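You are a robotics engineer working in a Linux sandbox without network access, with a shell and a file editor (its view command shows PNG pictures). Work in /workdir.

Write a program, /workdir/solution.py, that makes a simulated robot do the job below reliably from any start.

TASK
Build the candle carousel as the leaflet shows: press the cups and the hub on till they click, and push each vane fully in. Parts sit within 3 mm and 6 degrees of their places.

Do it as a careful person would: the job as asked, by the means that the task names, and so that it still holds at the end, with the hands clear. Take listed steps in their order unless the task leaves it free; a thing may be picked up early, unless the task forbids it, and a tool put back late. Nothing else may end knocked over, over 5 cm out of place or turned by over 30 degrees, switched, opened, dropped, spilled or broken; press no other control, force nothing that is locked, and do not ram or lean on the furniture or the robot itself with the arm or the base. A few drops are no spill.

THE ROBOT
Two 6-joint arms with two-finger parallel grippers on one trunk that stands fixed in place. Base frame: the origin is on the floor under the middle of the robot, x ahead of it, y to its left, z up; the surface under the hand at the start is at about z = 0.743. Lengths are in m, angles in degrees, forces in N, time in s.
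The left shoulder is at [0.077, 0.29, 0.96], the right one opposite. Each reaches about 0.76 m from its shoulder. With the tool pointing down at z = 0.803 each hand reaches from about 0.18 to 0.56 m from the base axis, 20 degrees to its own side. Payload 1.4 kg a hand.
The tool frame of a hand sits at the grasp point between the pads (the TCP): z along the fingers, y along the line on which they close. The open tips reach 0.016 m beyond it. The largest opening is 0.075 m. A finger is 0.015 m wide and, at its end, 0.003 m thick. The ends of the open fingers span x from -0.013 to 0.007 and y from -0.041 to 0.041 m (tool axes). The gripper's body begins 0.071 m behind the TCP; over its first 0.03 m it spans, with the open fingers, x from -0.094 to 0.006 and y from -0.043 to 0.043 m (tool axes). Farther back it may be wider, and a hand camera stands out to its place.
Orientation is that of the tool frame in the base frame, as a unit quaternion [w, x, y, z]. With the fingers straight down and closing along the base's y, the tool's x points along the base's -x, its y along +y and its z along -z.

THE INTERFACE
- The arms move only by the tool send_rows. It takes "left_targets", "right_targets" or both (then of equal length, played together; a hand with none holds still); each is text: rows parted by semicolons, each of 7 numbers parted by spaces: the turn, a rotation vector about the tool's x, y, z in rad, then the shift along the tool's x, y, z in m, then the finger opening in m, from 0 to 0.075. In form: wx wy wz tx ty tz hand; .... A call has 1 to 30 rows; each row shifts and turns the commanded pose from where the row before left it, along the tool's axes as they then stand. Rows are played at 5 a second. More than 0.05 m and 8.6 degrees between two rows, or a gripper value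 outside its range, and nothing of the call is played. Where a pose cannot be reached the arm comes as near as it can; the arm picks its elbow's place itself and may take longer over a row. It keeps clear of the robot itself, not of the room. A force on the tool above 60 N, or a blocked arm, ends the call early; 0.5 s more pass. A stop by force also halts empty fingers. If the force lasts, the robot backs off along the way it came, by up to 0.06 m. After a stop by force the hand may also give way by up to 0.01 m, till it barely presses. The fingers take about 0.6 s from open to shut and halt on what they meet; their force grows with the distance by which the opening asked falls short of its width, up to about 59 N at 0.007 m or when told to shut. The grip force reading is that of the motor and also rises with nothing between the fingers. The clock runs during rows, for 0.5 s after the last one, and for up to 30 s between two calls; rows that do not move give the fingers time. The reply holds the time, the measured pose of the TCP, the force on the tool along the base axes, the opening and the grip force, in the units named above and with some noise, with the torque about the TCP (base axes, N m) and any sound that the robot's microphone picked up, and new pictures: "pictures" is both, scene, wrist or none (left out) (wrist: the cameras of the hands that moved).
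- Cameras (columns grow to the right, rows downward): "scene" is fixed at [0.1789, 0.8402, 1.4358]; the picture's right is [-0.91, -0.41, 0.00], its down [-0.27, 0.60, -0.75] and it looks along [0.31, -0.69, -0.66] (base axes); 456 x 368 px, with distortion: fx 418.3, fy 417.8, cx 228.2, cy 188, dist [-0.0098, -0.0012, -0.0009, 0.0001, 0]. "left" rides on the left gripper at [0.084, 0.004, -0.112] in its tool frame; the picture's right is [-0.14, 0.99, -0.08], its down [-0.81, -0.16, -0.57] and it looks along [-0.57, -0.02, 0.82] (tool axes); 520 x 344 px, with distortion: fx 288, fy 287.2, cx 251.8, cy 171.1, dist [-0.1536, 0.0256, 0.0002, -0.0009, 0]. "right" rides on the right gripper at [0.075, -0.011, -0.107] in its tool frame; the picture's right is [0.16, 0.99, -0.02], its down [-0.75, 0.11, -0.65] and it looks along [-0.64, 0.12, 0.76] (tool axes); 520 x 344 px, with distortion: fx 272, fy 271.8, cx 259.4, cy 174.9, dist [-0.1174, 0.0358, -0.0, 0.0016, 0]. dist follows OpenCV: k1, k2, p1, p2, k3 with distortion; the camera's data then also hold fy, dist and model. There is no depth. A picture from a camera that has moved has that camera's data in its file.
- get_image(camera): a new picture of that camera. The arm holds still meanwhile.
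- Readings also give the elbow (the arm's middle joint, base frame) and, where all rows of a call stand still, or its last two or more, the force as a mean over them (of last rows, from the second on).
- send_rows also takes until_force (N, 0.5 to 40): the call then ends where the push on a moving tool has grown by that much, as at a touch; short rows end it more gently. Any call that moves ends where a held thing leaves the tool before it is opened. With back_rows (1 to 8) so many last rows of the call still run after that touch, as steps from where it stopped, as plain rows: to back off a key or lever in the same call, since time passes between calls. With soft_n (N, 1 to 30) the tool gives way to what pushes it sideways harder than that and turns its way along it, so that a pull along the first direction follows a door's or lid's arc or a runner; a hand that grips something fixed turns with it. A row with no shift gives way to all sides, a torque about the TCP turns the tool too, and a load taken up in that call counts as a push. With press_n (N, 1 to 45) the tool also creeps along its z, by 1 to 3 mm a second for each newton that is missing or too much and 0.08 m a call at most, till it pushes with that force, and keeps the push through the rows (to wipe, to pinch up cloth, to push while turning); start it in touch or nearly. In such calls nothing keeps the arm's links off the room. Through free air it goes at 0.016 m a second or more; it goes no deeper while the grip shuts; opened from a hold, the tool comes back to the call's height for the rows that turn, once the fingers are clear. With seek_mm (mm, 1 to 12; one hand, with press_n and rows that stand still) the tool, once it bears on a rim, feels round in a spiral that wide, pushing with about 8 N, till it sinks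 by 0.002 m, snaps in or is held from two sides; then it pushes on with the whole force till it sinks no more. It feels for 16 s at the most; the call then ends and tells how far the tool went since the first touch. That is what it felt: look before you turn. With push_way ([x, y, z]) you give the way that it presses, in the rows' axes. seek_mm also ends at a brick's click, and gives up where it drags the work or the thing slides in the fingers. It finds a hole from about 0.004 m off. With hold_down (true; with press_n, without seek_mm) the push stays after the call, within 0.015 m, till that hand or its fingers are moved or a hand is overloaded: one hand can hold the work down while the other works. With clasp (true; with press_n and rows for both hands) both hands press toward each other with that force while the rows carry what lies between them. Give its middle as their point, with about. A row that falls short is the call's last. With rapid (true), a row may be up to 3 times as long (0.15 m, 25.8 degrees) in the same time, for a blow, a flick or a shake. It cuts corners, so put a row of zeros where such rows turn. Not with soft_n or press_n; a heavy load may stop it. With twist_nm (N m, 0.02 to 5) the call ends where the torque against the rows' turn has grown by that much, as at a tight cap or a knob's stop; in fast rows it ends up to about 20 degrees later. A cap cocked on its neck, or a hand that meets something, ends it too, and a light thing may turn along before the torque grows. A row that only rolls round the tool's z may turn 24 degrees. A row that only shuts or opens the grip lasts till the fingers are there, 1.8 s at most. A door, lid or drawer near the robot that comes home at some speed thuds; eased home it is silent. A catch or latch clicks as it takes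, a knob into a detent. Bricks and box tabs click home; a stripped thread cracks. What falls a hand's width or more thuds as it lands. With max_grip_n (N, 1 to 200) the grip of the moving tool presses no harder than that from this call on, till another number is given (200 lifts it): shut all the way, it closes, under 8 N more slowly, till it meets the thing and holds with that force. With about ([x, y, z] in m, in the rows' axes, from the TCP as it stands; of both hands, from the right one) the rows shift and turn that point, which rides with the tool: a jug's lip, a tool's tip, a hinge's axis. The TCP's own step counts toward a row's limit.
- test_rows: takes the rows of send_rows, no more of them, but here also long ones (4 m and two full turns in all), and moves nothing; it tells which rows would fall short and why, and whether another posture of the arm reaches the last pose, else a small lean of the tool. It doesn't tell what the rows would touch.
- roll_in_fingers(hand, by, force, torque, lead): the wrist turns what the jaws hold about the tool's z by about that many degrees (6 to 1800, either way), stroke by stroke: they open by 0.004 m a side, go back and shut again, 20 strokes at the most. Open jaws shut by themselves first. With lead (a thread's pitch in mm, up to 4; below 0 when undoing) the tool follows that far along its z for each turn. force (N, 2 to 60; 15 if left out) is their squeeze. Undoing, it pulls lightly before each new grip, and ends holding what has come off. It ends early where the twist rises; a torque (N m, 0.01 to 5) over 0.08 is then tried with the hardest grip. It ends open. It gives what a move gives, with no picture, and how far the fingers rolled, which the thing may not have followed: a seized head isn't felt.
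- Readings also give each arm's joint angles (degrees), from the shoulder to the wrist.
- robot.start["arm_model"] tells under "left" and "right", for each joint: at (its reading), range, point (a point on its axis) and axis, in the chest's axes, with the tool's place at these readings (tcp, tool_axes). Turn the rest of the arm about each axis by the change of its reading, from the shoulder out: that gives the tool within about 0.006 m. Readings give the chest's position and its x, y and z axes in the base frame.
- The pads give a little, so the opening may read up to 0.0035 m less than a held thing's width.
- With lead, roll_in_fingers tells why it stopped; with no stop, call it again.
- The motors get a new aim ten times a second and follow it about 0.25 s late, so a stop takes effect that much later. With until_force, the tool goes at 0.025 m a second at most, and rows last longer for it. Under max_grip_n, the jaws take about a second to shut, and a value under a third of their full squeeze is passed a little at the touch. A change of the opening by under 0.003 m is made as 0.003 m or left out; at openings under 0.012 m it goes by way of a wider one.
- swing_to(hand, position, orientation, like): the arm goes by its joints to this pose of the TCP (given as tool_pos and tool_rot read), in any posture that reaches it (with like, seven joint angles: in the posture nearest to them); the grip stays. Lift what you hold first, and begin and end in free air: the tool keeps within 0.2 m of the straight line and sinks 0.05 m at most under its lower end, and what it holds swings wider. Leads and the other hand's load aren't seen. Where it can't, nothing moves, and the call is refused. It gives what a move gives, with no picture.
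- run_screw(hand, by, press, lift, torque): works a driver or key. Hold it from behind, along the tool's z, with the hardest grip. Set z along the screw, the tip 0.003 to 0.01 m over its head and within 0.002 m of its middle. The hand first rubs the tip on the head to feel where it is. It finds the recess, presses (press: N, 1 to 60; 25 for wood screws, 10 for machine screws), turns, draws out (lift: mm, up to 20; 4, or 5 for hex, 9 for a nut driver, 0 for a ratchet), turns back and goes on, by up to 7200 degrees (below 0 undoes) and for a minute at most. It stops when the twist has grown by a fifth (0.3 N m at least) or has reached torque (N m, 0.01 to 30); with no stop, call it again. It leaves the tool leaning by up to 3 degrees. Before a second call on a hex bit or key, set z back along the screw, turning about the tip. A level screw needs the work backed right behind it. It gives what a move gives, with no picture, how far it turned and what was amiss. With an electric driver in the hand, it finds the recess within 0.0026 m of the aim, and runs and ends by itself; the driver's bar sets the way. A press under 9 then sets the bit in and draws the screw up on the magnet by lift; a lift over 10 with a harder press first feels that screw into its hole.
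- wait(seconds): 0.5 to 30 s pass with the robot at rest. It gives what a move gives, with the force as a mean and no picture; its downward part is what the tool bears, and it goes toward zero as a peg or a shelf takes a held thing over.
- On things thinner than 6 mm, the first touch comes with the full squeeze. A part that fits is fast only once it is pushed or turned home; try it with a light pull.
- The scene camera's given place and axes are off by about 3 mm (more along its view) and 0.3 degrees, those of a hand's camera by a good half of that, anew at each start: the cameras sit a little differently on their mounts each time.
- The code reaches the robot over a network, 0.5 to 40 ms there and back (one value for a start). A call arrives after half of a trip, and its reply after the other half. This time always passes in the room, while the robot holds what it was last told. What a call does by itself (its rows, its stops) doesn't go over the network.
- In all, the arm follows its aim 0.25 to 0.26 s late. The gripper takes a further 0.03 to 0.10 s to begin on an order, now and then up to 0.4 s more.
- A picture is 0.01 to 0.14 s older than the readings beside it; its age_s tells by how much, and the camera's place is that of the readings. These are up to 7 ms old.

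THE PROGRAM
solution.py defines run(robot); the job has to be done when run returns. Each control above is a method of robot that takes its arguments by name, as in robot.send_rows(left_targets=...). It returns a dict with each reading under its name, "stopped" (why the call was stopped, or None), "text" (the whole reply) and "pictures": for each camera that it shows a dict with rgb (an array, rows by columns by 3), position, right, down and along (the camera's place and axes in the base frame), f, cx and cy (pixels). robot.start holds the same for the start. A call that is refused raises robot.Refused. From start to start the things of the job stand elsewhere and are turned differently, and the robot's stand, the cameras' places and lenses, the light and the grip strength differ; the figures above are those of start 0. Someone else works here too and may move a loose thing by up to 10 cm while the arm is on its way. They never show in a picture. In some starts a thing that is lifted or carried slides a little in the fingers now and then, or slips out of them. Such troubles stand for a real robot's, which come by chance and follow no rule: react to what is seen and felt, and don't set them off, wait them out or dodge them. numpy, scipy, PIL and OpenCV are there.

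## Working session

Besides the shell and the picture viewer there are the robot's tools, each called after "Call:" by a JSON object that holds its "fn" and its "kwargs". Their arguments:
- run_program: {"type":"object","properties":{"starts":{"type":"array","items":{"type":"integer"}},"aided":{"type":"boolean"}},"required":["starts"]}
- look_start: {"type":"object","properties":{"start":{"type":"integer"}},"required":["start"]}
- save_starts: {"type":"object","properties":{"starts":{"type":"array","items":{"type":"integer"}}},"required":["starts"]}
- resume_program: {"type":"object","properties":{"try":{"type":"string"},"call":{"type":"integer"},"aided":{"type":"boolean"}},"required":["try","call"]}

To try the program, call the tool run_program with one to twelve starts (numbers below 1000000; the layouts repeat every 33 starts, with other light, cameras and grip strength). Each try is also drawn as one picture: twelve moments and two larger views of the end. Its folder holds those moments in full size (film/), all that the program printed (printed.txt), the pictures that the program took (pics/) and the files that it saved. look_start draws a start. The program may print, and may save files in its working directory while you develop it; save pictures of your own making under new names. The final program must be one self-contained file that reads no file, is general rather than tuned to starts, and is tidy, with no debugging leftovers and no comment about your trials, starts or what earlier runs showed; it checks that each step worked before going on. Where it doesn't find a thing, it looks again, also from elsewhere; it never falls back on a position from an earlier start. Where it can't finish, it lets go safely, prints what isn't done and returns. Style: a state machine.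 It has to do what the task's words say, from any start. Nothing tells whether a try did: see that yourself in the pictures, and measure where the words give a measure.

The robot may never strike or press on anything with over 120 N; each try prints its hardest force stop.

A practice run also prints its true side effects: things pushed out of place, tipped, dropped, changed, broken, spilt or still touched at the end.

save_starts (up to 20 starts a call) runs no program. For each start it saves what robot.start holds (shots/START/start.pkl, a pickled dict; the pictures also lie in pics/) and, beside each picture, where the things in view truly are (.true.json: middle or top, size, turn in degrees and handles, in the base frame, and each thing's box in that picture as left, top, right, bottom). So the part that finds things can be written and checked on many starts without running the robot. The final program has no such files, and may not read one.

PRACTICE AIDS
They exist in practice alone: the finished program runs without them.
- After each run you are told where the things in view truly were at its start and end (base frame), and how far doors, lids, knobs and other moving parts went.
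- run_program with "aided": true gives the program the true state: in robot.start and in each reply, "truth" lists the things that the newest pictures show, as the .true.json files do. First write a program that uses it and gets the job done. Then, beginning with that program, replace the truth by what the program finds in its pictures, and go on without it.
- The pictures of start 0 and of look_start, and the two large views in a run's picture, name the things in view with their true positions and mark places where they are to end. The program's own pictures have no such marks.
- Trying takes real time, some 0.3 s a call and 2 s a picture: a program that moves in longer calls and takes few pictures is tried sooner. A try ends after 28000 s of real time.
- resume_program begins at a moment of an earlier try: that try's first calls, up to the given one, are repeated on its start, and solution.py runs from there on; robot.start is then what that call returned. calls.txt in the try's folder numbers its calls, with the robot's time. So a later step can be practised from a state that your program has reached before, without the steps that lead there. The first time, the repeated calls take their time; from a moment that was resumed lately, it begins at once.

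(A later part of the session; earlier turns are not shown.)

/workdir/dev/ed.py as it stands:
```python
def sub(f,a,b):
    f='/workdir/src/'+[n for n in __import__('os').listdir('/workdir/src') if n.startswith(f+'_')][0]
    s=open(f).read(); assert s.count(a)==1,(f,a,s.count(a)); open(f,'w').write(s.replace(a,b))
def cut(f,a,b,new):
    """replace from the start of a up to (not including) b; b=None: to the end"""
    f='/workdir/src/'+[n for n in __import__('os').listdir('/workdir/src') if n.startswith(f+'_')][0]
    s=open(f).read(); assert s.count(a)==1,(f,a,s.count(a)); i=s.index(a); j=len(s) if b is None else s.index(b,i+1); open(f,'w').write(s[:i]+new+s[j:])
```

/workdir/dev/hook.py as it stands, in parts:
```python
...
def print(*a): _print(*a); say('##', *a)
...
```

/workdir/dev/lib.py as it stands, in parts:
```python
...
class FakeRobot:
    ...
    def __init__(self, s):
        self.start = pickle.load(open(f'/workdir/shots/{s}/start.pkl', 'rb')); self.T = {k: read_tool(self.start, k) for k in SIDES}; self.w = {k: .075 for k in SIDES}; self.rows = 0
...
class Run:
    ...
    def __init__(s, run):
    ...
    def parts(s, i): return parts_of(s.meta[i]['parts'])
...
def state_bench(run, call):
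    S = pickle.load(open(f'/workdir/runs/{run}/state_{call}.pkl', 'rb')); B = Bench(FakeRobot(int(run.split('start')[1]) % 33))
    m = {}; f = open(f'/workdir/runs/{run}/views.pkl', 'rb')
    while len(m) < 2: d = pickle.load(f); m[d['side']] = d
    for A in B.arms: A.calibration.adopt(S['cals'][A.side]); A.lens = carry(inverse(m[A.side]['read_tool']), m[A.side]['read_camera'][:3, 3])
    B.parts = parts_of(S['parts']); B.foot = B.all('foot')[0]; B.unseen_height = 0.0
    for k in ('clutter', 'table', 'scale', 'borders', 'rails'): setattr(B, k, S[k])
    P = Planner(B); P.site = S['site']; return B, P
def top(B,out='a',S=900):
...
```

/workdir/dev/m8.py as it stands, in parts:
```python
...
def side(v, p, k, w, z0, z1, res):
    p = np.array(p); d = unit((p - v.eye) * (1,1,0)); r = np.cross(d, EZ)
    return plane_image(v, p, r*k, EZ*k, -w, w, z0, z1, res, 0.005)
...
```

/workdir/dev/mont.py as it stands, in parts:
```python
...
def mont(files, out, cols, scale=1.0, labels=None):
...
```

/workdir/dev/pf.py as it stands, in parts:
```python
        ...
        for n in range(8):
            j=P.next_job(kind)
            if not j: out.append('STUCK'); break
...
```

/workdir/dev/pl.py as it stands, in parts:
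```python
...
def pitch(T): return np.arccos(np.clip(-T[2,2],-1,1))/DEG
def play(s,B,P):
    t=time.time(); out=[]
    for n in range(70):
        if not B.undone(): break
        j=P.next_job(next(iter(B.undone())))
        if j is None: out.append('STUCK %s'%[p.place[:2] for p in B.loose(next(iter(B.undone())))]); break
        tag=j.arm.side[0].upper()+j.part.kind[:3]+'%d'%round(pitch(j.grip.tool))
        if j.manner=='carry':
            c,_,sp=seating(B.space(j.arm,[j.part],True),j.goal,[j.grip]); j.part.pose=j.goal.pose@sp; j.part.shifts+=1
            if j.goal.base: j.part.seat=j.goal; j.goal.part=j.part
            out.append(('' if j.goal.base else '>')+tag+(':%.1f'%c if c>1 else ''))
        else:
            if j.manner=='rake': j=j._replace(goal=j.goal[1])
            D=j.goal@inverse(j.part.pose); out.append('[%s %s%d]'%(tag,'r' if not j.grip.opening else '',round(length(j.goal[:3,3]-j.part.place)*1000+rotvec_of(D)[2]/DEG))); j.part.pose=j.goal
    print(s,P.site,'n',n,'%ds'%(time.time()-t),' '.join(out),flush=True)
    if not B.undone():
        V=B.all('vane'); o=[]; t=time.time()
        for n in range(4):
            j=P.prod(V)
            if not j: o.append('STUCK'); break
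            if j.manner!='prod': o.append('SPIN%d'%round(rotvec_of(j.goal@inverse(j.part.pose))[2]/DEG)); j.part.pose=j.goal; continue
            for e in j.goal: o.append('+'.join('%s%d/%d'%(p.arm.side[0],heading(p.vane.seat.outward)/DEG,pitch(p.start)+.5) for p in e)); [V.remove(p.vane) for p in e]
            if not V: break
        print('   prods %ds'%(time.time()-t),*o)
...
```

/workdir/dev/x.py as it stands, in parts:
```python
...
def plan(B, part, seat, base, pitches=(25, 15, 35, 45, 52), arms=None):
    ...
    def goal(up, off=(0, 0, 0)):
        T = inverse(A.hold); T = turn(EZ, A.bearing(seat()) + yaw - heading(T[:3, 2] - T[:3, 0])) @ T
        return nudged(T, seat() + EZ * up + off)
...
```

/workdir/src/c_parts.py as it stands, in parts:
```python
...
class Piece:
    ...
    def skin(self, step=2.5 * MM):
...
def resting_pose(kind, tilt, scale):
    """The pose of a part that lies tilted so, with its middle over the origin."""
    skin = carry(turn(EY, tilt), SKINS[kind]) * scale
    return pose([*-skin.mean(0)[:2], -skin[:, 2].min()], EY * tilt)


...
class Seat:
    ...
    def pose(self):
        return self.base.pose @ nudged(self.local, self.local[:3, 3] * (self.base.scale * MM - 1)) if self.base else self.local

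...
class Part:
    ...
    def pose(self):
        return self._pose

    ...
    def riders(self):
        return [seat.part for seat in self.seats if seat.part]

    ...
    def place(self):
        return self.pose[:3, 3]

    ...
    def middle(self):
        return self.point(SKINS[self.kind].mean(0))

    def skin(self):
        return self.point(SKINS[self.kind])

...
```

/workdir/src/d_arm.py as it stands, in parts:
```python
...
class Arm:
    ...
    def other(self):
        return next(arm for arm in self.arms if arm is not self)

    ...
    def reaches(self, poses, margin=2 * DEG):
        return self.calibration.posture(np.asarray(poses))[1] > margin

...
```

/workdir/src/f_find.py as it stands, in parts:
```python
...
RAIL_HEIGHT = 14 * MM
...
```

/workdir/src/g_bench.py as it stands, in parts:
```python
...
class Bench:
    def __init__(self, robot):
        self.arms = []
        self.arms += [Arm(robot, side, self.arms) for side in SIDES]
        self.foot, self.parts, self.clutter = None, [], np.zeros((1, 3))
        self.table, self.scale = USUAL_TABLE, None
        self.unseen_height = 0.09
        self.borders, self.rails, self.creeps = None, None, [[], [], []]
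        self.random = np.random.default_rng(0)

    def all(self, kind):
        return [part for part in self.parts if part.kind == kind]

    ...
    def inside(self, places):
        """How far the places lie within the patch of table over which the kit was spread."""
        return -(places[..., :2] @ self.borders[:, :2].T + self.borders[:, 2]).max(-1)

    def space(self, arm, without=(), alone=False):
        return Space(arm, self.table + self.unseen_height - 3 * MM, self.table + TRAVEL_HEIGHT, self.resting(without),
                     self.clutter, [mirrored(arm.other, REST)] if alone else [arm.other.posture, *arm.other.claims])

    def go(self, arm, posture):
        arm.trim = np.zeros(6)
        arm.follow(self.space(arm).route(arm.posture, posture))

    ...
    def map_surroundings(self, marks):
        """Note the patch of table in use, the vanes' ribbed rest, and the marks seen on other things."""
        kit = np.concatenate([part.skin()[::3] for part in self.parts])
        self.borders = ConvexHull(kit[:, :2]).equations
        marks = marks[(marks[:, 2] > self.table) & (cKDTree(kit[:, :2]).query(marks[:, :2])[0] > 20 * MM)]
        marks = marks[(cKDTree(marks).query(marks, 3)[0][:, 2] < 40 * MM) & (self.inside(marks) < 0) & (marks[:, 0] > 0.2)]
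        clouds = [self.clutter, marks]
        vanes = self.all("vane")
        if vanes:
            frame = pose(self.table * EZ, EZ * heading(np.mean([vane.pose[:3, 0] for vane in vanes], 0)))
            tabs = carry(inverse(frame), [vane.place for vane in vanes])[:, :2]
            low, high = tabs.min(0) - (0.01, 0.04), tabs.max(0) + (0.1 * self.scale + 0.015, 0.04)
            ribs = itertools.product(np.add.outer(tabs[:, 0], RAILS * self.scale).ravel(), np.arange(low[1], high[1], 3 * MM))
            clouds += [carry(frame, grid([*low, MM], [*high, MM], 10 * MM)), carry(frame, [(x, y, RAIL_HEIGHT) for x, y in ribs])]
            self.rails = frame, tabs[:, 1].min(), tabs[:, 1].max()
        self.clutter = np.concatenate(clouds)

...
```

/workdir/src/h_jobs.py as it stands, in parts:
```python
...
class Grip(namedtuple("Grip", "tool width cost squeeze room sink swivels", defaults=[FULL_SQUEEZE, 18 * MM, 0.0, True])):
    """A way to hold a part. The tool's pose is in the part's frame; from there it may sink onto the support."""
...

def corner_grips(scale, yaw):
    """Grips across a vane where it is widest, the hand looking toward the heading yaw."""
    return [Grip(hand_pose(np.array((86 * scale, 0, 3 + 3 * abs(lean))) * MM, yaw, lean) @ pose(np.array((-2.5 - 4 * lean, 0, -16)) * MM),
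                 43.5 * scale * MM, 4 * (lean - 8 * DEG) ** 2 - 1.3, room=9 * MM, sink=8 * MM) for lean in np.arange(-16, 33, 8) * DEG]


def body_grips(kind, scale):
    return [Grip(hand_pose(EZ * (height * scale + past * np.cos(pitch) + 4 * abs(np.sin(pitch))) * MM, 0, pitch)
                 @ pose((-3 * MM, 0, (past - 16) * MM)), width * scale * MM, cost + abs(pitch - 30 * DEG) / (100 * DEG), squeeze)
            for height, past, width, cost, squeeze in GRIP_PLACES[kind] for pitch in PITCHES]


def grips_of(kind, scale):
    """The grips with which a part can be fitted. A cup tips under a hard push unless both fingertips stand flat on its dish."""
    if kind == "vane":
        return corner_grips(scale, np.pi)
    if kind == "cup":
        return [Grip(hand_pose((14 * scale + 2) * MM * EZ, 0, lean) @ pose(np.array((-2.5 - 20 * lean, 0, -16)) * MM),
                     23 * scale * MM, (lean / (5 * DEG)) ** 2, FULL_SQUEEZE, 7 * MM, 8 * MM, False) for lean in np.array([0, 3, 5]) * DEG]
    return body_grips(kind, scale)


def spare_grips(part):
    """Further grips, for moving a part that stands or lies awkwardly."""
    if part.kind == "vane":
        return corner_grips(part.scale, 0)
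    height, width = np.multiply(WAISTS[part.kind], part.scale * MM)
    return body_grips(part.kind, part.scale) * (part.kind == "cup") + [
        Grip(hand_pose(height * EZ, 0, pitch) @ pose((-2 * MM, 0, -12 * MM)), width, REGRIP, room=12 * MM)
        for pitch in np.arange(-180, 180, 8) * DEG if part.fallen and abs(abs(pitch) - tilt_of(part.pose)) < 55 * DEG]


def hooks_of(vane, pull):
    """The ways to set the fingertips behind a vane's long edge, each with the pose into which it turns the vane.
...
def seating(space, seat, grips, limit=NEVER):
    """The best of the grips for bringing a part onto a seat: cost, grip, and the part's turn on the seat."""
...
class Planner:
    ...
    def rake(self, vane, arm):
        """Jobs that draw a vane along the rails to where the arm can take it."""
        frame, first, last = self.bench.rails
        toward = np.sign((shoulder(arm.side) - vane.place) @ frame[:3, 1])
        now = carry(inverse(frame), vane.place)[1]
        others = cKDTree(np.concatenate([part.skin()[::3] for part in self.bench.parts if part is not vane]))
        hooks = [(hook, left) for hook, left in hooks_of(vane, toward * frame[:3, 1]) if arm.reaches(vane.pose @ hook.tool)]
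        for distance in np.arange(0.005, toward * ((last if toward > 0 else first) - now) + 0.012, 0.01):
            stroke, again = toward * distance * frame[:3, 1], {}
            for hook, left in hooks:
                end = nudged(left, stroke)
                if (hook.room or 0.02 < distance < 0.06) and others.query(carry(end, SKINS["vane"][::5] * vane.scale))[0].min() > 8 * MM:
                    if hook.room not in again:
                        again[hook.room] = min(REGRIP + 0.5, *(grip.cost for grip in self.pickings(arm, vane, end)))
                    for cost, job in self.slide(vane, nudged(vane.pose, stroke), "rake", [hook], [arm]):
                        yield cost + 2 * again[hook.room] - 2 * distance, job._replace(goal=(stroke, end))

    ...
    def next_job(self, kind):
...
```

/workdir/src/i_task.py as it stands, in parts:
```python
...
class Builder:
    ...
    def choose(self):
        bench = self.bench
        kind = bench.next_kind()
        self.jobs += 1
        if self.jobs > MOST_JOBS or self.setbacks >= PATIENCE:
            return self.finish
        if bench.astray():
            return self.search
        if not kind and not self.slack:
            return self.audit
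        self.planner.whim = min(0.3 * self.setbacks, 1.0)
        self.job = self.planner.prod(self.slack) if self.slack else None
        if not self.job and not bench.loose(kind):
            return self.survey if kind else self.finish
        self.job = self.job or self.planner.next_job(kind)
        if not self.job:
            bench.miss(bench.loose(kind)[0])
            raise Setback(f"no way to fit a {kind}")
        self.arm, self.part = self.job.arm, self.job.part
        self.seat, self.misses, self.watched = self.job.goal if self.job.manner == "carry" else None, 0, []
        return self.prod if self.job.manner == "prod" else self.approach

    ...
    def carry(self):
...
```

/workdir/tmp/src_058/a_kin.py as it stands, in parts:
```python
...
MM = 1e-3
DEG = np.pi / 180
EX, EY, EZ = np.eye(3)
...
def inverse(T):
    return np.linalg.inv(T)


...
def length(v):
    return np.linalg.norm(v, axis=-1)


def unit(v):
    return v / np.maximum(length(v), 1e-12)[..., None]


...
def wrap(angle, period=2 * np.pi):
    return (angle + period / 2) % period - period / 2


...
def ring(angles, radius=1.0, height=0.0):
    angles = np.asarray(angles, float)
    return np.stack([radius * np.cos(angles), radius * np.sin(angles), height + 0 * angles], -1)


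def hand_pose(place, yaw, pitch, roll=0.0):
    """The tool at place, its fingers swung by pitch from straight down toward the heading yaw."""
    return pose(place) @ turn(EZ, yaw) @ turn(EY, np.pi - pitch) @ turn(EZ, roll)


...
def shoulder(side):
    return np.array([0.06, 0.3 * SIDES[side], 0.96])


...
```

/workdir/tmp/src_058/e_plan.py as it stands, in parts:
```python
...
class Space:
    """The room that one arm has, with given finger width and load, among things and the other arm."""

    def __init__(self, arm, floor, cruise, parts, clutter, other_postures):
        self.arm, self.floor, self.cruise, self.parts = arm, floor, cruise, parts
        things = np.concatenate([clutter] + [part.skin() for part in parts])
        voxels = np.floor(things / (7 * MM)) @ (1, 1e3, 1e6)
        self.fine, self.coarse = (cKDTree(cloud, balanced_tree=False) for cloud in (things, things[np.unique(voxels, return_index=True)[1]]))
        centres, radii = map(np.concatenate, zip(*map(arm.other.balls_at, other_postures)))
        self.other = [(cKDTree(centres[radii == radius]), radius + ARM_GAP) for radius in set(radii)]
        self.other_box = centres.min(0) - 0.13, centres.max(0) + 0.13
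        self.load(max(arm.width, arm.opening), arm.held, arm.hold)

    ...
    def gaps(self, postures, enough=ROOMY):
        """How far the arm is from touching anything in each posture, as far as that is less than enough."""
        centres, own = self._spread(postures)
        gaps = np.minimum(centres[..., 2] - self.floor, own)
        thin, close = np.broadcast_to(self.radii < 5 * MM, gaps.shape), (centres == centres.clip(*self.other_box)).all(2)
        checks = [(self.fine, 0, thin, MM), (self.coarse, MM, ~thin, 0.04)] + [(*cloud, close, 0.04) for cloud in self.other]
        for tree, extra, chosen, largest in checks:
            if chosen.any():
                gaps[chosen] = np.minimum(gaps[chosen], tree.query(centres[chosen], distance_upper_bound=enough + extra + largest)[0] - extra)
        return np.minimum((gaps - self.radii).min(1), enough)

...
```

```bash
cd /workdir/dev && cat > _e.py <<'EOF'
from ed import *
sub('e','''    def __init__(self, arm, floor, cruise, parts, clutter, other_postures):
        self.arm, self.floor, self.cruise, self.parts = arm, floor, cruise, parts''','''    def __init__(self, arm, floor, cruise, parts, clutter, other_postures, daring):
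        self.arm, self.floor, self.cruise, self.parts, self.daring = arm, floor, cruise, parts, daring''')
sub('e','''return np.minimum((gaps - self.radii).min(1), enough)''','''return np.minimum((gaps - self.radii).min(1) + self.daring, enough)''')
sub('e','''among things and the other arm."""''','''among things and the other arm.

    Where there is no other way, all gaps may be counted as wider by a little, the daring.
    """''')
sub('g','''[arm.other.posture, *arm.other.claims])''','''[arm.other.posture, *arm.other.claims], self.daring)''')
sub('g','''        self.unseen_height = 0.09
''','''        self.unseen_height, self.daring = 0.09, 0.0
''')
sub('g','''[(x, y, RAIL_HEIGHT) for x, y in ribs]''','''[(x, y, RAIL_HEIGHT - 4 * MM) for x, y in ribs]''')
cut('h','def corner_grips','def body_grips','''def vane_grips(scale, yaw, along=86, width=43.5, most_lean=32):
    """Grips across a vane, by default where it is widest, the hand looking toward the heading yaw."""
    return [Grip(hand_pose(np.array((along * scale, 0, 3 + 3 * abs(lean))) * MM, yaw, lean) @ pose(np.array((-2.5 - 4 * lean, 0, -16)) * MM),
                 width * scale * MM, 4 * (lean - 8 * DEG) ** 2 - 0.03 * width, room=9 * MM, sink=8 * MM)
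            for lean in np.arange(-16, most_lean + 1, 8) * DEG]


''')
sub('h','return corner_grips(scale, np.pi)','return vane_grips(scale, np.pi)')
sub('h','''        return corner_grips(part.scale, 0)''','''        return vane_grips(part.scale, 0) + [grip for yaw in (0, np.pi) for grip in vane_grips(part.scale, yaw, 12, 16, 48)]''')
cut('h','''        """Jobs that draw a vane along the rails''','''            for hook, left in hooks:''','''        """Jobs that draw a vane to where the arm can take it, along the rails if it lies on them."""
        frame, first, last = self.bench.rails
        pull, farthest = unit((shoulder(arm.side) - vane.middle()) * (1, 1, 0)), 0.1
        if vane.place[2] > self.bench.table + 0.6 * RAIL_HEIGHT:
            toward = np.sign(pull @ frame[:3, 1])
            pull, farthest = toward * frame[:3, 1], toward * ((last if toward > 0 else first) - carry(inverse(frame), vane.place)[1])
        others = cKDTree(np.concatenate([part.skin()[::3] for part in self.bench.parts if part is not vane]))
        hooks = [(hook, left) for hook, left in hooks_of(vane, pull) if arm.reaches(vane.pose @ hook.tool)]
        for distance in np.arange(0.005, farthest + 0.012, 0.01) if abs(vane.pose[:3, 1] @ pull) > 0.7 else ():
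            stroke, again = distance * pull, {}
''')
sub('i','''        self.planner.whim = min(0.3 * self.setbacks, 1.0)
''','''        self.planner.whim, bench.daring = min(0.3 * self.setbacks, 1.0), 0.0
''')
sub('i','''        self.job = self.job or self.planner.next_job(kind)
''','''        self.job = self.job or bench.dare(self.planner.next_job, kind)
''')
sub('g','''    def go(self, arm, posture):''','''    def dare(self, plan, *arguments):
        """What the plan gives with the least daring that gives anything."""
        for self.daring in (0.0, 2 * MM, 4.5 * MM):
            result = plan(*arguments)
            if result:
                return result
        self.daring = 0.0
        return None

    def go(self, arm, posture):''')
EOF
python3 _e.py; cat > pv2.py <<'EOF'
from pl import *
# dropped vanes in real end states
rnd=np.random.default_rng(int(sys.argv[1])); ims=[]
for run in sys.argv[2:]:
  c=max(int(p.split('_')[-1][:-4]) for p in glob.glob(f'/workdir/runs/{run}/state_*'))
  for k in range(8):
    B,P=state_bench(run,c); hub=B.all('hub')[0]; B.parts=[p for p in B.parts if p.seat or p.kind=='foot']; V=hub.riders()
    for v in V[:rnd.integers(1,5)]: v.seat.part=None; v.seat=None; B.parts.remove(v)
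    p=V[0]; B.parts.append(p); pts=cKDTree(np.concatenate([q.skin() for q in B.parts if q is not p])); mat=B.clutter[abs(B.clutter[:,2]-B.table-MM)<1e-5]; mt=cKDTree(mat[:,:2])
    for _ in range(1000):
        at=B.foot.place+ring(rnd.uniform(0,7),rnd.uniform(.12,.22)) if k%2 else shoulder('left')*(1,1,0)+ring(rnd.uniform(-.6,.3),rnd.uniform(.42,.6),B.table)
        on=mt.query(at[:2])[0]<.01; yaw=rnd.uniform(0,7); along=abs(ring(yaw)@B.rails[0][:3,0])<.4
        p.pose=pose(at+EZ*MM*on*(6 if along else 12),EZ*yaw)@resting_pose('vane',0,B.scale)
        if pts.query(p.skin()[::3])[0].min()>2*MM and B.inside(at)>-.02 and length(at-B.foot.place)>.125: break
    out=[]; t=time.time()
    for n in range(8):
        j=B.dare(P.next_job,'vane')
        if not j: out.append('STUCK'); ims.append(top(B,S=350)); break
        tag=j.arm.side[0].upper()+j.part.kind[:3]+'%d'%round(pitch(j.part.pose@j.grip.tool))+'t'*(j.grip.width<.02 and j.manner=='carry')+'!'*round(B.daring/.002)
        if j.manner=='carry':
            c_,_,sp=seating(B.space(j.arm,[j.part],True),j.goal,[j.grip]); j.part.pose=j.goal.pose@sp; j.part.shifts+=1
            out.append(tag+('>' if not j.goal.base else ':%.1f'%c_))
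            if j.goal.base: break
        else:
            if j.manner=='rake': j=j._replace(goal=j.goal[1])
            out.append('[%s %s]'%(tag,j.manner)); j.part.pose=j.goal
    print(run[-3:],at[:2],'mat'*int(on),round(wrap(yaw)/DEG),*out,'%ds'%(time.time()-t),flush=True)
if ims: mont(ims,'a'+sys.argv[1],3)
EOF
export OMP_NUM_THREADS=1; (timeout 560 python3 pv2.py 1 054_start111 054_start113 058_start125 > ../tmp/o1 2>&1 &  timeout 560 python3 pv2.py 2 054_start112 054_start115 058_start128 > ../tmp/o2 2>&1; wait); cat ../tmp/o1 ../tmp/o2
```

```text
Traceback (most recent call last):
  File "/workdir/dev/pv2.py", line 19, in <module>
    tag=j.arm.side[0].upper()+j.part.kind[:3]+'%d'%round(pitch(j.part.pose@j.grip.tool))+'t'*(j.grip.width<.02 and j.manner=='carry')+'!'*round(B.daring/.002)
                                                                                         ~~~^^~~~~~~~~~~~~~~~~~~~~~~~~~~~~~~~~~~~~~~~
TypeError: can't multiply sequence by non-int of type 'numpy.bool'
Traceback (most recent call last):
  File "/workdir/dev/pv2.py", line 19, in <module>
    tag=j.arm.side[0].upper()+j.part.kind[:3]+'%d'%round(pitch(j.part.pose@j.grip.tool))+'t'*(j.grip.width<.02 and j.manner=='carry')+'!'*round(B.daring/.002)
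                                                                                         ~~~^^~~~~~~~~~~~~~~~~~~~~~~~~~~~~~~~~~~~~~~~
TypeError: can't multiply sequence by non-int of type 'numpy.bool'
```

```bash
cd /workdir/dev && sed -i "s/'t'\*(j/'t'*int(j/" pv2.py; export OMP_NUM_THREADS=1; (timeout 560 python3 pv2.py 1 054_start111 054_start113 058_start125 > ../tmp/o1 2>&1 &  timeout 560 python3 pv2.py 2 054_start112 054_start115 058_start128 > ../tmp/o2 2>&1; wait); cat ../tmp/o1 ../tmp/o2
```

```text
111 [0.49 0.41]  20 Lvan8> Lvan16:-0.1 0s
111 [0.39 0.04]  -28 Rvan8:0.7 0s
111 [0.48 0.26]  -58 Lvan8> Lvan16:-0.1 5s
111 [ 0.36 -0.18]  -44 Lvan16t> Lvan16:-0.1 1s
111 [0.5  0.22] mat 162 [Rhub29 twirl] Lvan8:-1.2 0s
111 [0.42 0.06]  33 [Rhub29 twirl] Lvan0:1.4 0s
111 [0.58 0.33] mat 111 Lvan24:0.2 0s
111 [0.58 0.1 ]  -153 Lvan24:0.4 0s
113 [0.62 0.28] mat -114 [Lvan50 rake] Lvan8:0.8 6s
113 [ 0.61 -0.14]  104 STUCK 11s
113 [0.57 0.23] mat -58 [Lvan20 rake] Lvan8:-0.9 1s
113 [0.54 0.09]  -86 Lvan16:0.9 0s
113 [0.57 0.07]  77 [Lvan25 rake] Lvan8:-0.3 4s
113 [0.61 0.03]  -15 Lvan24t> Rvan16:-0.4 0s
113 [0.52 0.22] mat 3 Lvan8> Lvan8:-0.3 0s
113 [ 0.4  -0.27]  -25 Rvan32> Lvan8:-0.3 0s
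125 [0.55 0.4 ]  -124 Lvan8:-0.4 0s
125 [0.67 0.  ]  9 STUCK 2s
125 [0.59 0.41] mat 98 [Lvan25 rake] Lvan8:1.5 0s
125 [0.67 0.06]  66 STUCK 8s
125 [0.58 0.13]  72 STUCK 3s
125 [ 0.61 -0.12]  -142 STUCK 2s
125 [0.5  0.31]  151 Lvan8:-0.4 0s
125 [0.59 0.07]  114 Lvan24:0.8 0s
112 [0.6  0.12]  37 [Lvan30 rake] Lvan16:-0.2 3s
112 [ 0.33 -0.16]  75 Lvan16:-0.2 0s
112 [0.57 0.11]  -134 [Lvan20 rake] Lvan8:-0.0 2s
112 [0.51 0.15]  -92 [Rhub29 twirl] Lvan8:0.2 0s
112 [0.65 0.28] mat -86 [Lvan35 rake] Lvan8:-0.9 4s
112 [0.46 0.21]  -87 Lvan16:0.7 0s
112 [0.55 0.29] mat -153 Lvan16:0.3 0s
112 [0.61 0.  ]  -27 STUCK 6s
115 [0.54 0.31] mat -150 Lvan16:0.8 0s
115 [ 0.47 -0.2 ]  0 Rvan48t> Lvan0:-0.2 1s
115 [0.64 0.15]  -123 [Lvan35 rake] Lvan0:-0.2 4s
115 [ 0.53 -0.16]  79 Rvan16t> Lvan0:-0.2 0s
115 [0.56 0.2 ]  -111 Lvan16:0.1 0s
115 [ 0.32 -0.17]  -157 Rvan40t!!> Lvan24:0.0 4s
115 [0.56 0.09]  -137 STUCK 7s
115 [ 0.63 -0.02]  44 Rvan32t!!> Lvan0:-0.2 5s
128 [0.48 0.04]  147 Lvan16:-0.5 0s
128 [ 0.62 -0.18]  -42 STUCK 19s
128 [0.56 0.11] mat 155 Lvan16:-1.1 0s
128 [ 0.61 -0.12]  -136 STUCK 4s
128 [0.53 0.09] mat 116 [Rhub30 twirl] Lvan16:0.7 0s
128 [ 0.6  -0.09]  98 [Rvan35!! rake] Rvan32:1.2 28s
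128 [0.58 0.15] mat 35 Lvan16t> Lvan16:-0.2 0s
128 [ 0.44 -0.39]  97 Rvan8:-0.2 0s
```

```bash
cd /workdir/dev && sed -i "s/j=P.next_job(kind)/j=B.dare(P.next_job,kind)/" pf.py && sed -i "s/j=P.next_job(next(iter(B.undone())))/j=B.dare(P.next_job,B.next_kind())/; s/round(pitch(j.grip.tool))/round(pitch(j.grip.tool))+'!'*round(B.daring\/.002)/" pl.py && sed -i "s/round(pitch(j.part.pose@j.grip.tool))$/round(pitch(j.part.pose@j.grip.tool))+'!'*round(B.daring\/.002)/" pf.py; export OMP_NUM_THREADS=1; (timeout 560 python3 pf.py 0 3 45 > ../tmp/o1 2>&1 &  timeout 560 python3 pf.py 1 8 50 > ../tmp/o2 2>&1; wait); cat ../tmp/o1 ../tmp/o2 | grep -v "hub 90\|vane" | sort -k2,2 -k3,3n -k4,4 | cut -c1-150
```

```text
0 candle 90 foot [0.5  0.05] Rcan35>0(54) Lcan29:0.0 10s
1 candle 90 foot [ 0.38 -0.03] Lcan26>90(29) Lcan22:2.6 5s
3 candle 90 foot [ 0.47 -0.13] Lcan35>0(54) Rcan29:0.0 3s
45 candle 90 foot [ 0.45 -0.14] Rcan2>90(1) Rcan22:2.1 6s
50 candle 90 foot [ 0.36 -0.13] Lcan35>0(54) Rcan29:0.0 2s
8 candle 90 foot [0.44 0.02] Lcan22>0(68) Lcan29:0.0 1s
0 candle 90 table [ 0.35 -0.11] Rcan22:2.3 0s
1 candle 90 table [ 0.55 -0.15] Rcan18>90(18) Lcan20>90(14) Lcan22:2.6 11s
3 candle 90 table [ 0.36 -0.27] Rcan22:1.9 0s
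45 candle 90 table [0.68 0.02] Lcan52!>90(50) Rcan35:3.7 2s
50 candle 90 table [ 0.38 -0.26] Rcan22:2.4 0s
8 candle 90 table [ 0.39 -0.15] Rcan50>0(39) Lcan29:0.0 8s
0 cup 0 foot [0.54 0.06] Lcup29>0(29) [Rfoo29 slide] Lcup0:0.0 2s
1 cup 0 foot [ 0.46 -0.02] [Rfoo29 slide] Rcup0:0.3 1s
3 cup 0 foot [ 0.46 -0.13] Rcup0:0.4 0s
45 cup 0 foot [ 0.48 -0.06] [Rfoo29 slide] Rcup0:0.1 0s
50 cup 0 foot [ 0.47 -0.11] Rcup0:0.3 0s
8 cup 0 foot [0.44 0.04] Lcup0:0.8 0s
0 cup 0 table [ 0.41 -0.12] [Rfoo29 slide] Rcup0:0.1 1s
1 cup 0 table [0.58 0.07] Lcup29>0(29) Lcup0:1.3 0s
3 cup 0 table [ 0.46 -0.38] Rcup0:0.4 0s
45 cup 0 table [ 0.67 -0.08] Rcup45>0(45) [Rfoo29 slide] Rcup0:0.0 1s
50 cup 0 table [0.31 0.1 ] Rcup0:0.4 0s
8 cup 0 table [ 0.56 -0.1 ] Lcup45>0(45) Lcup0:0.9 0s
0 cup 60 foot [0.42 0.1 ] Lcup13>0(58) [Rfoo29 slide] Lcup0:0.0 2s
1 cup 60 foot [0.35 0.07] Lcup60:3.1 0s
3 cup 60 foot [ 0.47 -0.12] Rcup15>0(51) Rcup0:0.4 1s
45 cup 60 foot [ 0.42 -0.16] [Rfoo29 slide] Rcup60:0.7 1s
50 cup 60 foot [ 0.47 -0.01] Rcup35>0(24) Rcup0:0.3 1s
8 cup 60 foot [0.43 0.06] Lcup36>0(24) Lcup0:0.9 2s
0 cup 60 table [0.6  0.01] Rcup26>0(58) [Rfoo29 slide] Lcup0:0.0 5s
1 cup 60 table [0.63 0.05] [Rfoo29 slide] Rcup60:1.1 1s
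3 cup 60 table [0.61 0.02] Lcup43>60(42) Rcup15>0(45) Rcup0:0.5 2s
45 cup 60 table [ 0.56 -0.27] Rcup35>0(24) [Rfoo29 slide] Rcup0:0.0 2s
50 cup 60 table [0.37 0.15] Rcup60:2.8 0s
8 cup 60 table [0.34 0.24] Lcup23>0(37) Lcup0:0.9 0s
0 cup 112 foot [ 0.43 -0.  ] Lcup32>60(24) [Rfoo29 slide] Lcup60:3.5 5s
1 cup 112 foot [0.39 0.07] Lcup25>60(35) Lcup60:4.8 5s
3 cup 112 foot [ 0.39 -0.19] Rcup12>60(42) Rcup15>0(45) Rcup0:0.5 6s
45 cup 112 foot [ 0.46 -0.05] Lcup59>60(4) [Rfoo29 slide] Lcup60:3.3 4s
50 cup 112 foot [ 0.47 -0.04] Rcup4>60(57) [Lfoo29 slide] Lcup60:2.9 7s
8 cup 112 foot [ 0.45 -0.04] Lcup57>60(4) Rcup60:4.1 2s
0 cup 112 table [0.59 0.22] Lcup25>60(31) Lcup15>0(45) [Rfoo29 slide] Lcup0:0.0 6s
1 cup 112 table [0.44 0.18] Lcup12>60(42) Lcup33>0(29) Lcup0:1.3 3s
3 cup 112 table [ 0.45 -0.38] Rcup12>60(42) Rcup15>0(45) Rcup0:0.5 4s
45 cup 112 table [0.34 0.  ] Rcup12>60(42) Rcup15>0(45) [Rfoo29 slide] Rcup0:0.0 5s
50 cup 112 table [0.56 0.01] Lcup36>60(15) Rcup15>0(45) Rcup0:0.3 2s
8 cup 112 table [ 0.59 -0.09] Lcup46>60(8) Lcup31>0(29) Lcup0:0.9 2s
0 cup 180 foot [0.39 0.09] Lcup48>112(20) Lcup20>60(31) Lcup15>0(45) [Rfoo29 slide] Lcup0:0.0 12s
1 cup 180 foot [0.4  0.05] Lcup40>112(27) Lcup28>60(23) Lcup8>0(51) Lcup0:1.3 10s
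3 cup 180 foot [ 0.39 -0.17] Rcup24>112(43) Rcup12>60(39) Rcup2>0(58) Rcup0:0.7 10s
45 cup 180 foot [ 0.46 -0.14] Rcup48>112(23) Rcup44>60(28) Rcup23>0(37) [Rfoo29 slide] Rcup0:0.0 11s
50 cup 180 foot [ 0.46 -0.06] Lcup40>112(27) Rcup44>60(7) Rcup60:3.1 12s
8 cup 180 foot [ 0.4  -0.03] Lcup40>112(30) Lcup28>60(27) Lcup31>0(29) Lcup0:0.9 8s
0 cup 180 table [0.63 0.17] Lcup48>112(20) Lcup20>60(31) Lcup15>0(45) [Rfoo29 slide] Lcup0:0.0 9s
1 cup 180 table [0.61 0.11] Lcup48>112(20) Lcup28>60(24) Lcup8>0(51) Lcup0:1.3 8s
3 cup 180 table [ 0.56 -0.26] Rcup24>112(43) Rcup12>60(39) Rcup2>0(58) Rcup0:0.7 6s
45 cup 180 table [0.65 0.  ] Lcup48>180(47) Rcup40>112(30) Rcup36>60(15) Rcup15>0(45) [Rfoo29 slide] Rcup0:0.0 9s
50 cup 180 table [0.34 0.14] Rcup48>112(19) Rcup44>60(28) Rcup60:3.1 11s
8 cup 180 table [ 0.55 -0.12] Lcup48>112(23) Lcup28>60(27) Lcup31>0(29) Lcup0:0.9 7s
0 fir 105 foot [0.5  0.13] Lfir3>105(3) Rfir13>105(13) [Rspi29 twirl] [Rspi29 twirl] Lfir42:1.6 59s
1 fir 105 foot [ 0.36 -0.06] Lfir15>105(14) Lfir42:2.9 23s
3 fir 105 foot [ 0.36 -0.2 ] Rfir47>105(36) [Rspi29 twirl] [Rspi29 twirl] Rfir42:1.4 27s
45 fir 105 foot [ 0.56 -0.16] Rfir40>105(37) [Rspi29 twirl] [Rspi29 twirl] Rfir42:1.2 28s
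50 fir 105 foot [ 0.47 -0.12] Rfir3>105(2) Rfir42:3.2 29s
8 fir 105 foot [0.33 0.08] Lfir15>105(14) Lfir42:3.1 31s
0 fir 105 table [0.64 0.18] Lfir35>105(37) Lfir3>105(14) Lfir5>105(15) Rfir13>105(13) [Rspi29 twirl] [Rspi29 twirl] Lfir42:1.6 106s
1 fir 105 table [ 0.53 -0.11] Rfir11>105(10) Lfir30>105(15) Lfir42:2.9 46s
3 fir 105 table [ 0.39 -0.35] Rfir5>105(15) [Rspi29 twirl] [Rspi29 twirl] Rfir42:1.4 22s
45 fir 105 table [ 0.65 -0.05] Lfir51>105(50) Rfir3>105(3) [Rspi29 twirl] [Rspi29 twirl] Rfir42:1.2 57s
50 fir 105 table [ 0.61 -0.18] Rfir27>105(26) Rfir42:3.2 29s
8 fir 105 table [0.58 0.08] Lfir15>105(14) Lfir42:3.1 34s
50 hub 0 foot [0.49 0.01] Rhub21:0.1 0s
0 hub 0 table [ 0.62 -0.05] Rhub37:2.1 0s
1 hub 0 table [0.53 0.13] Lhub29:0.4 0s
3 hub 0 table [ 0.26 -0.17] Rhub29:0.4 0s
45 hub 0 table [ 0.7  -0.19] Rhub45:1.1 0s
50 hub 0 table [0.62 0.04] Lhub37:1.1 0s
8 hub 0 table [ 0.36 -0.2 ] Lhub29:0.2 0s
```

```bash
cd /workdir/dev && export OMP_NUM_THREADS=1; (timeout 570 python3 pl.py 0 1 2 3 5 6 8 9 43 44 > ../tmp/o1 2>&1 &  timeout 570 python3 pl.py 45 46 47 48 49 50 51 52 53 54 > ../tmp/o2 2>&1; wait); cat ../tmp/o1 ../tmp/o2 | sed 's/[LR]can[0-9]* //g; s/\[[LR]spi[0-9 -]*\] //g'
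```

```text
0 [0.45 0.05] n 26 54s [Rfoo29 82] Lcup0 Lcup0 Rcup0 [Rfoo29 -90] Rcup0 Rspi45 Rfir45 Lfir45 Rfir45:2.6 Lhub29 Lvan16 Lvan24 [Lhub29 -15] Lvan8 [Lhub29 -60] Lvan8 [Lhub29 -60] Lvan8 [Lhub29 -75] Lvan24
   prods 2s l42/30+r-137/45 l162/45+r-17/60 l102/20+r-77/33
1 [0.41 0.01] n 31 87s >Rcup29 [Lfoo29 134] Rcup0 Rcup0 [Rfoo29 90] Rcup0 >Rcup29 Lcup0 Rspi37 Lfir52:1.9 Rfir45 Lfir45:1.2 Lhub29 Lvan16 Lvan8 [Lvan35 117] [Rhub29 45] Lvan8 [Rhub29 45] Lvan24 [Lhub29 75] Lvan16 [Lvan35 117] [Rhub29 45] Lvan24
   prods 3s l140/42+r-39/30 l20/45+r-159/42 l80/20+r-99/20
2 [ 0.46 -0.09] n 29 52s >[Rfoo29 113] Rcup0 Rcup0 Rcup0 Rcup0:1.0 Rspi52 Lfir45 Rfir45 Lfir45 Rhub37 Lvan0 [Rhub29 30] Lvan0:1.1 >Lvan16 Rvan8 [Rhub29 45] Lvan16 [Rhub29 60] Lvan16 [Rhub29 75] Lvan0:1.1
   prods 2s l102/42+r-77/20 l162/45+r-17/60 l42/30+r-137/45
3 [ 0.47 -0.02] n 28 50s Rcup0 Rcup0 Rcup0 [Lfoo29 90] Rcup0 Rspi37 Lfir45 Rfir52:1.8 Rfir45 Rhub37:2.0 Lvan0 Lvan8 [Lvan35 86] [Rhub37 60] Lvan8 [Rhub37 45] Lvan24 [Rhub37 60] Lvan24 [Lvan30 96] [Rhub37 60] Lvan24
   prods 3s l147/45+r-32/45 l87/20+r-92/33 l27/60+r-152/42
5 [0.46 0.03] n 34 59s >Lcup0 >Lfir29 >Rcup29 [Rfoo58 237] Rcup0 Lcup0 Rcup0 [Rfoo29 90] Lcup0 Rspi37 Rfir45 Lfir45 Lfir45:1.3 Lhub29 Lvan16 [Lvan30 28] Lvan8 [Lvan40 98] [Lhub29 45] Lvan16 [Lhub29 60] Lvan24 [Lvan40 37] [Lhub29 60] Lvan24 [Lvan55 108] [Lhub29 60] Lvan16
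   prods 2s l25/45+r-154/42 l85/20+r-94/20 l145/42+r-34/47
6 [ 0.41 -0.12] n 33 67s >Lcup29 >Rcup0 [Rfoo29 204] Rcup0 Rcup0 Rcup0 [Lfoo29 90] Lcup0 Rspi52 Lfir45 Rfir45 Rfir52:2.3 Rhub21 Lvan8 [Lvan30 46] [Rhub29 15] Lvan24 [Lvan50 106] [Rhub29 -30] Lvan8 [Rhub29 -75] Lvan16 [Lvan35 46] [Rhub29 -45] Lvan8 [Lvan50 106] [Rhub29 -60] Lvan8
   prods 2s l162/20+r-17/45 l102/42+r-77/20 l42/30+r-137/45
8 [0.4  0.01] n 26 46s [Lfoo29 25] Rcup0 Rcup0 Rcup0 >Lcup29 Lcup0 Rspi29 Lfir45 Rfir45 Lfir40:2.9 Rhub29 Lvan8 Lvan16 [Lhub29 -30] Lvan0 [Rhub29 -75] Lvan8 [Lhub29 -60] Lvan8 [Lhub29 -60] Lvan8
   prods 3s l94/20+r-85/20 l34/30+r-145/42 l154/45+r-25/30
9 [ 0.41 -0.11] n 23 22s [Lfoo29 131] Rcup0 Rcup0 Rcup0 Rcup0 Rspi29 Lfir45 Rfir45:1.6 Rfir40:2.8 Rhub21 Lvan0 Rvan32:1.4 [Rhub29 60] Lvan8 Lvan32 [Rhub29 75] Lvan24 [Rhub29 75] Lvan8
   prods 2s l148/45+r-31/30 l88/20+r-91/20 l28/45+r-151/20
43 [0.46 0.05] n 27 40s [Lfoo29 16] Lcup0 Lcup0 Rcup0 [Rfoo29 -90] Rcup0 Rspi45 Lfir45 Rfir52:1.7 Lfir52:2.3 Lhub29 Lvan0 Lvan16 [Lvan35 117] [Lhub29 45] Lvan16 [Lhub29 60] Lvan16 [Lhub29 75] Lvan8 [Lvan35 114] [Lhub29 60] Lvan8
45 [ 0.49 -0.1 ] n 32 47s [Rfoo29 108] Rcup0 Rcup0 [Rfoo29 90] Rcup0 [Rfoo29 90] Rcup0 Rspi52 Rfir45 Lfir52:1.7 Lfir45 Rhub29 Lvan8 [Lvan30 37] Lvan24 [Lvan45 107] [Rhub29 -30] Lvan8 [Rhub29 -60] Lvan8 [Lvan25 37] [Rhub29 -60] Lvan8 [Lvan45 107] [Rhub29 -60] Lvan8
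   prods 2s l47/47+r-132/45 l107/42+r-72/33 l167/20+r-12/45
46 [0.42 0.  ] n 30 46s [Lfoo29 70] Rcup0 Rcup0 Rcup0 [Lfoo29 -90] Rcup0 Rspi37 Rfir45 Lfir45 Rfir63:3.2 Lhub29 Lvan8 [Lvan35 47] Lvan0 [Lvan50 106] [Rhub29 45] Lvan8 [Rhub29 45] Lvan16 [Lvan30 47] [Lhub29 60] Lvan16 [Lvan45 97] [Lhub29 60] Lvan16
   prods 3s l140/42+r-39/30 l20/45+r-159/42 l80/20+r-99/20
47 [ 0.43 -0.08] n 33 73s >Rcup0 >Rcup29 [Rfoo37 195] Rcup0 Rcup0 Rcup0 Rcup0 Rspi45 Lfir45 Rfir45 Rfir68:4.7 Rhub29 Lvan8 [Lvan25 36] [Rhub29 -15] Lvan8 [Lvan40 117] [Rhub29 45] Lvan16 [Rhub29 60] Lvan16 [Lvan20 36] [Rhub29 60] Lvan16 [Lvan35 117] [Rhub29 60] Lvan16
   prods 2s l30/45+r-149/42 l150/45+r-29/45 l90/20+r-89/20
48 [ 0.4  -0.13] n 27 46s >Rcup0 [Rfoo29 170] Rcup0 Rcup0 Rcup0 Rcup0 Rspi45 Rfir5:1.6 Lfir45 Lfir52:2.7 Rhub29 Lvan0 Lvan8 [Lvan30 106] Rvan32 [Rhub29 45] Lvan24 [Rhub29 60] Lvan24 [Lvan25 106] [Rhub29 60] Lvan24
   prods 3s l131/45+r-48/30 l11/60+r-168/42 l71/33+r-108/20
49 [ 0.43 -0.04] n 34 105s >>Rcup29 >Rspi29 [Rfoo29 136] Rcup0 Rcup0 Rcup0 >Rcup45 Lcup0 Rspi29 Lfir45 Rfir45 Lfir45 Rhub29 Lvan16 Lvan8 [Lvan25 96] [Rhub29 45] Lvan24 [Rhub29 60] Lvan24 [Rhub29 60] Lvan24 [Lvan25 106] [Rhub29 60] Lvan24
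   prods 3s l140/42+r-39/30 l20/60+r-159/42 l80/33+r-99/20
50 [ 0.41 -0.05] n 28 48s [Rfoo29 123] Rcup0 Rcup0 Rcup0 Rcup0:1.3 Rspi37 Rfir45 Lfir45 Lfir5:2.2 Rhub37 Lvan16 [Lhub29 45] Lvan8 [Lvan35 87] [Rhub29 30] Lvan16 [Lhub29 60] Lvan16 [Lhub29 60] Lvan16 [Lvan35 97] [Lhub29 60] Lvan16
   prods 2s l140/45+r-39/30 l20/45+r-159/42 l80/20+r-99/20
51 [ 0.44 -0.04] n 30 41s [Rfoo29 103] Rcup0 Lcup0 Rcup0:1.2 Rcup0:1.3 Rspi29 Lfir45 Lfir45 Lfir45 Rhub37 Lvan16 [Rhub29 -15] Lvan8 [Lvan30 116] [Rhub29 30] Lvan24 [Rhub29 60] Lvan24 [Rhub29 60] Lvan24 [Lvan30 116] [Rhub29 60] Lvan24
   prods 2s l139/42+r-40/30 l79/33+r-100/20 l19/60+r-160/42
52 [ 0.41 -0.11] n 25 47s [Rfoo29 79] Rcup0 Rcup0 Rcup0 Rcup0 Rspi29 Lfir45:1.1 Lfir40:2.0 Rfir45:1.7 Rhub21 Lvan0 Rvan32:1.8 [Rhub29 45] Lvan0 [Rhub29 30] Lvan16 [Rhub29 60] Lvan16 [Rhub29 60] Lvan16
   prods 2s l133/45+r-46/30 l13/60+r-166/42 l73/20+r-106/20
53 [ 0.42 -0.13] n 32 56s >Rcup0 [Rfoo29 163] Rcup0 Rcup0 Rcup0 >Rcup37 Rcup0 Rspi45 Rfir45 Rfir45:1.1 Lfir45 Rhub37 Lvan0 [Lvan35 46] Lvan0:1.2 [Lvan50 117] [Rhub29 45] Lvan8 [Rhub29 45] Lvan16 [Lvan30 46] [Rhub29 45] Lvan24 [Lvan50 117] [Rhub29 60] Lvan24
```

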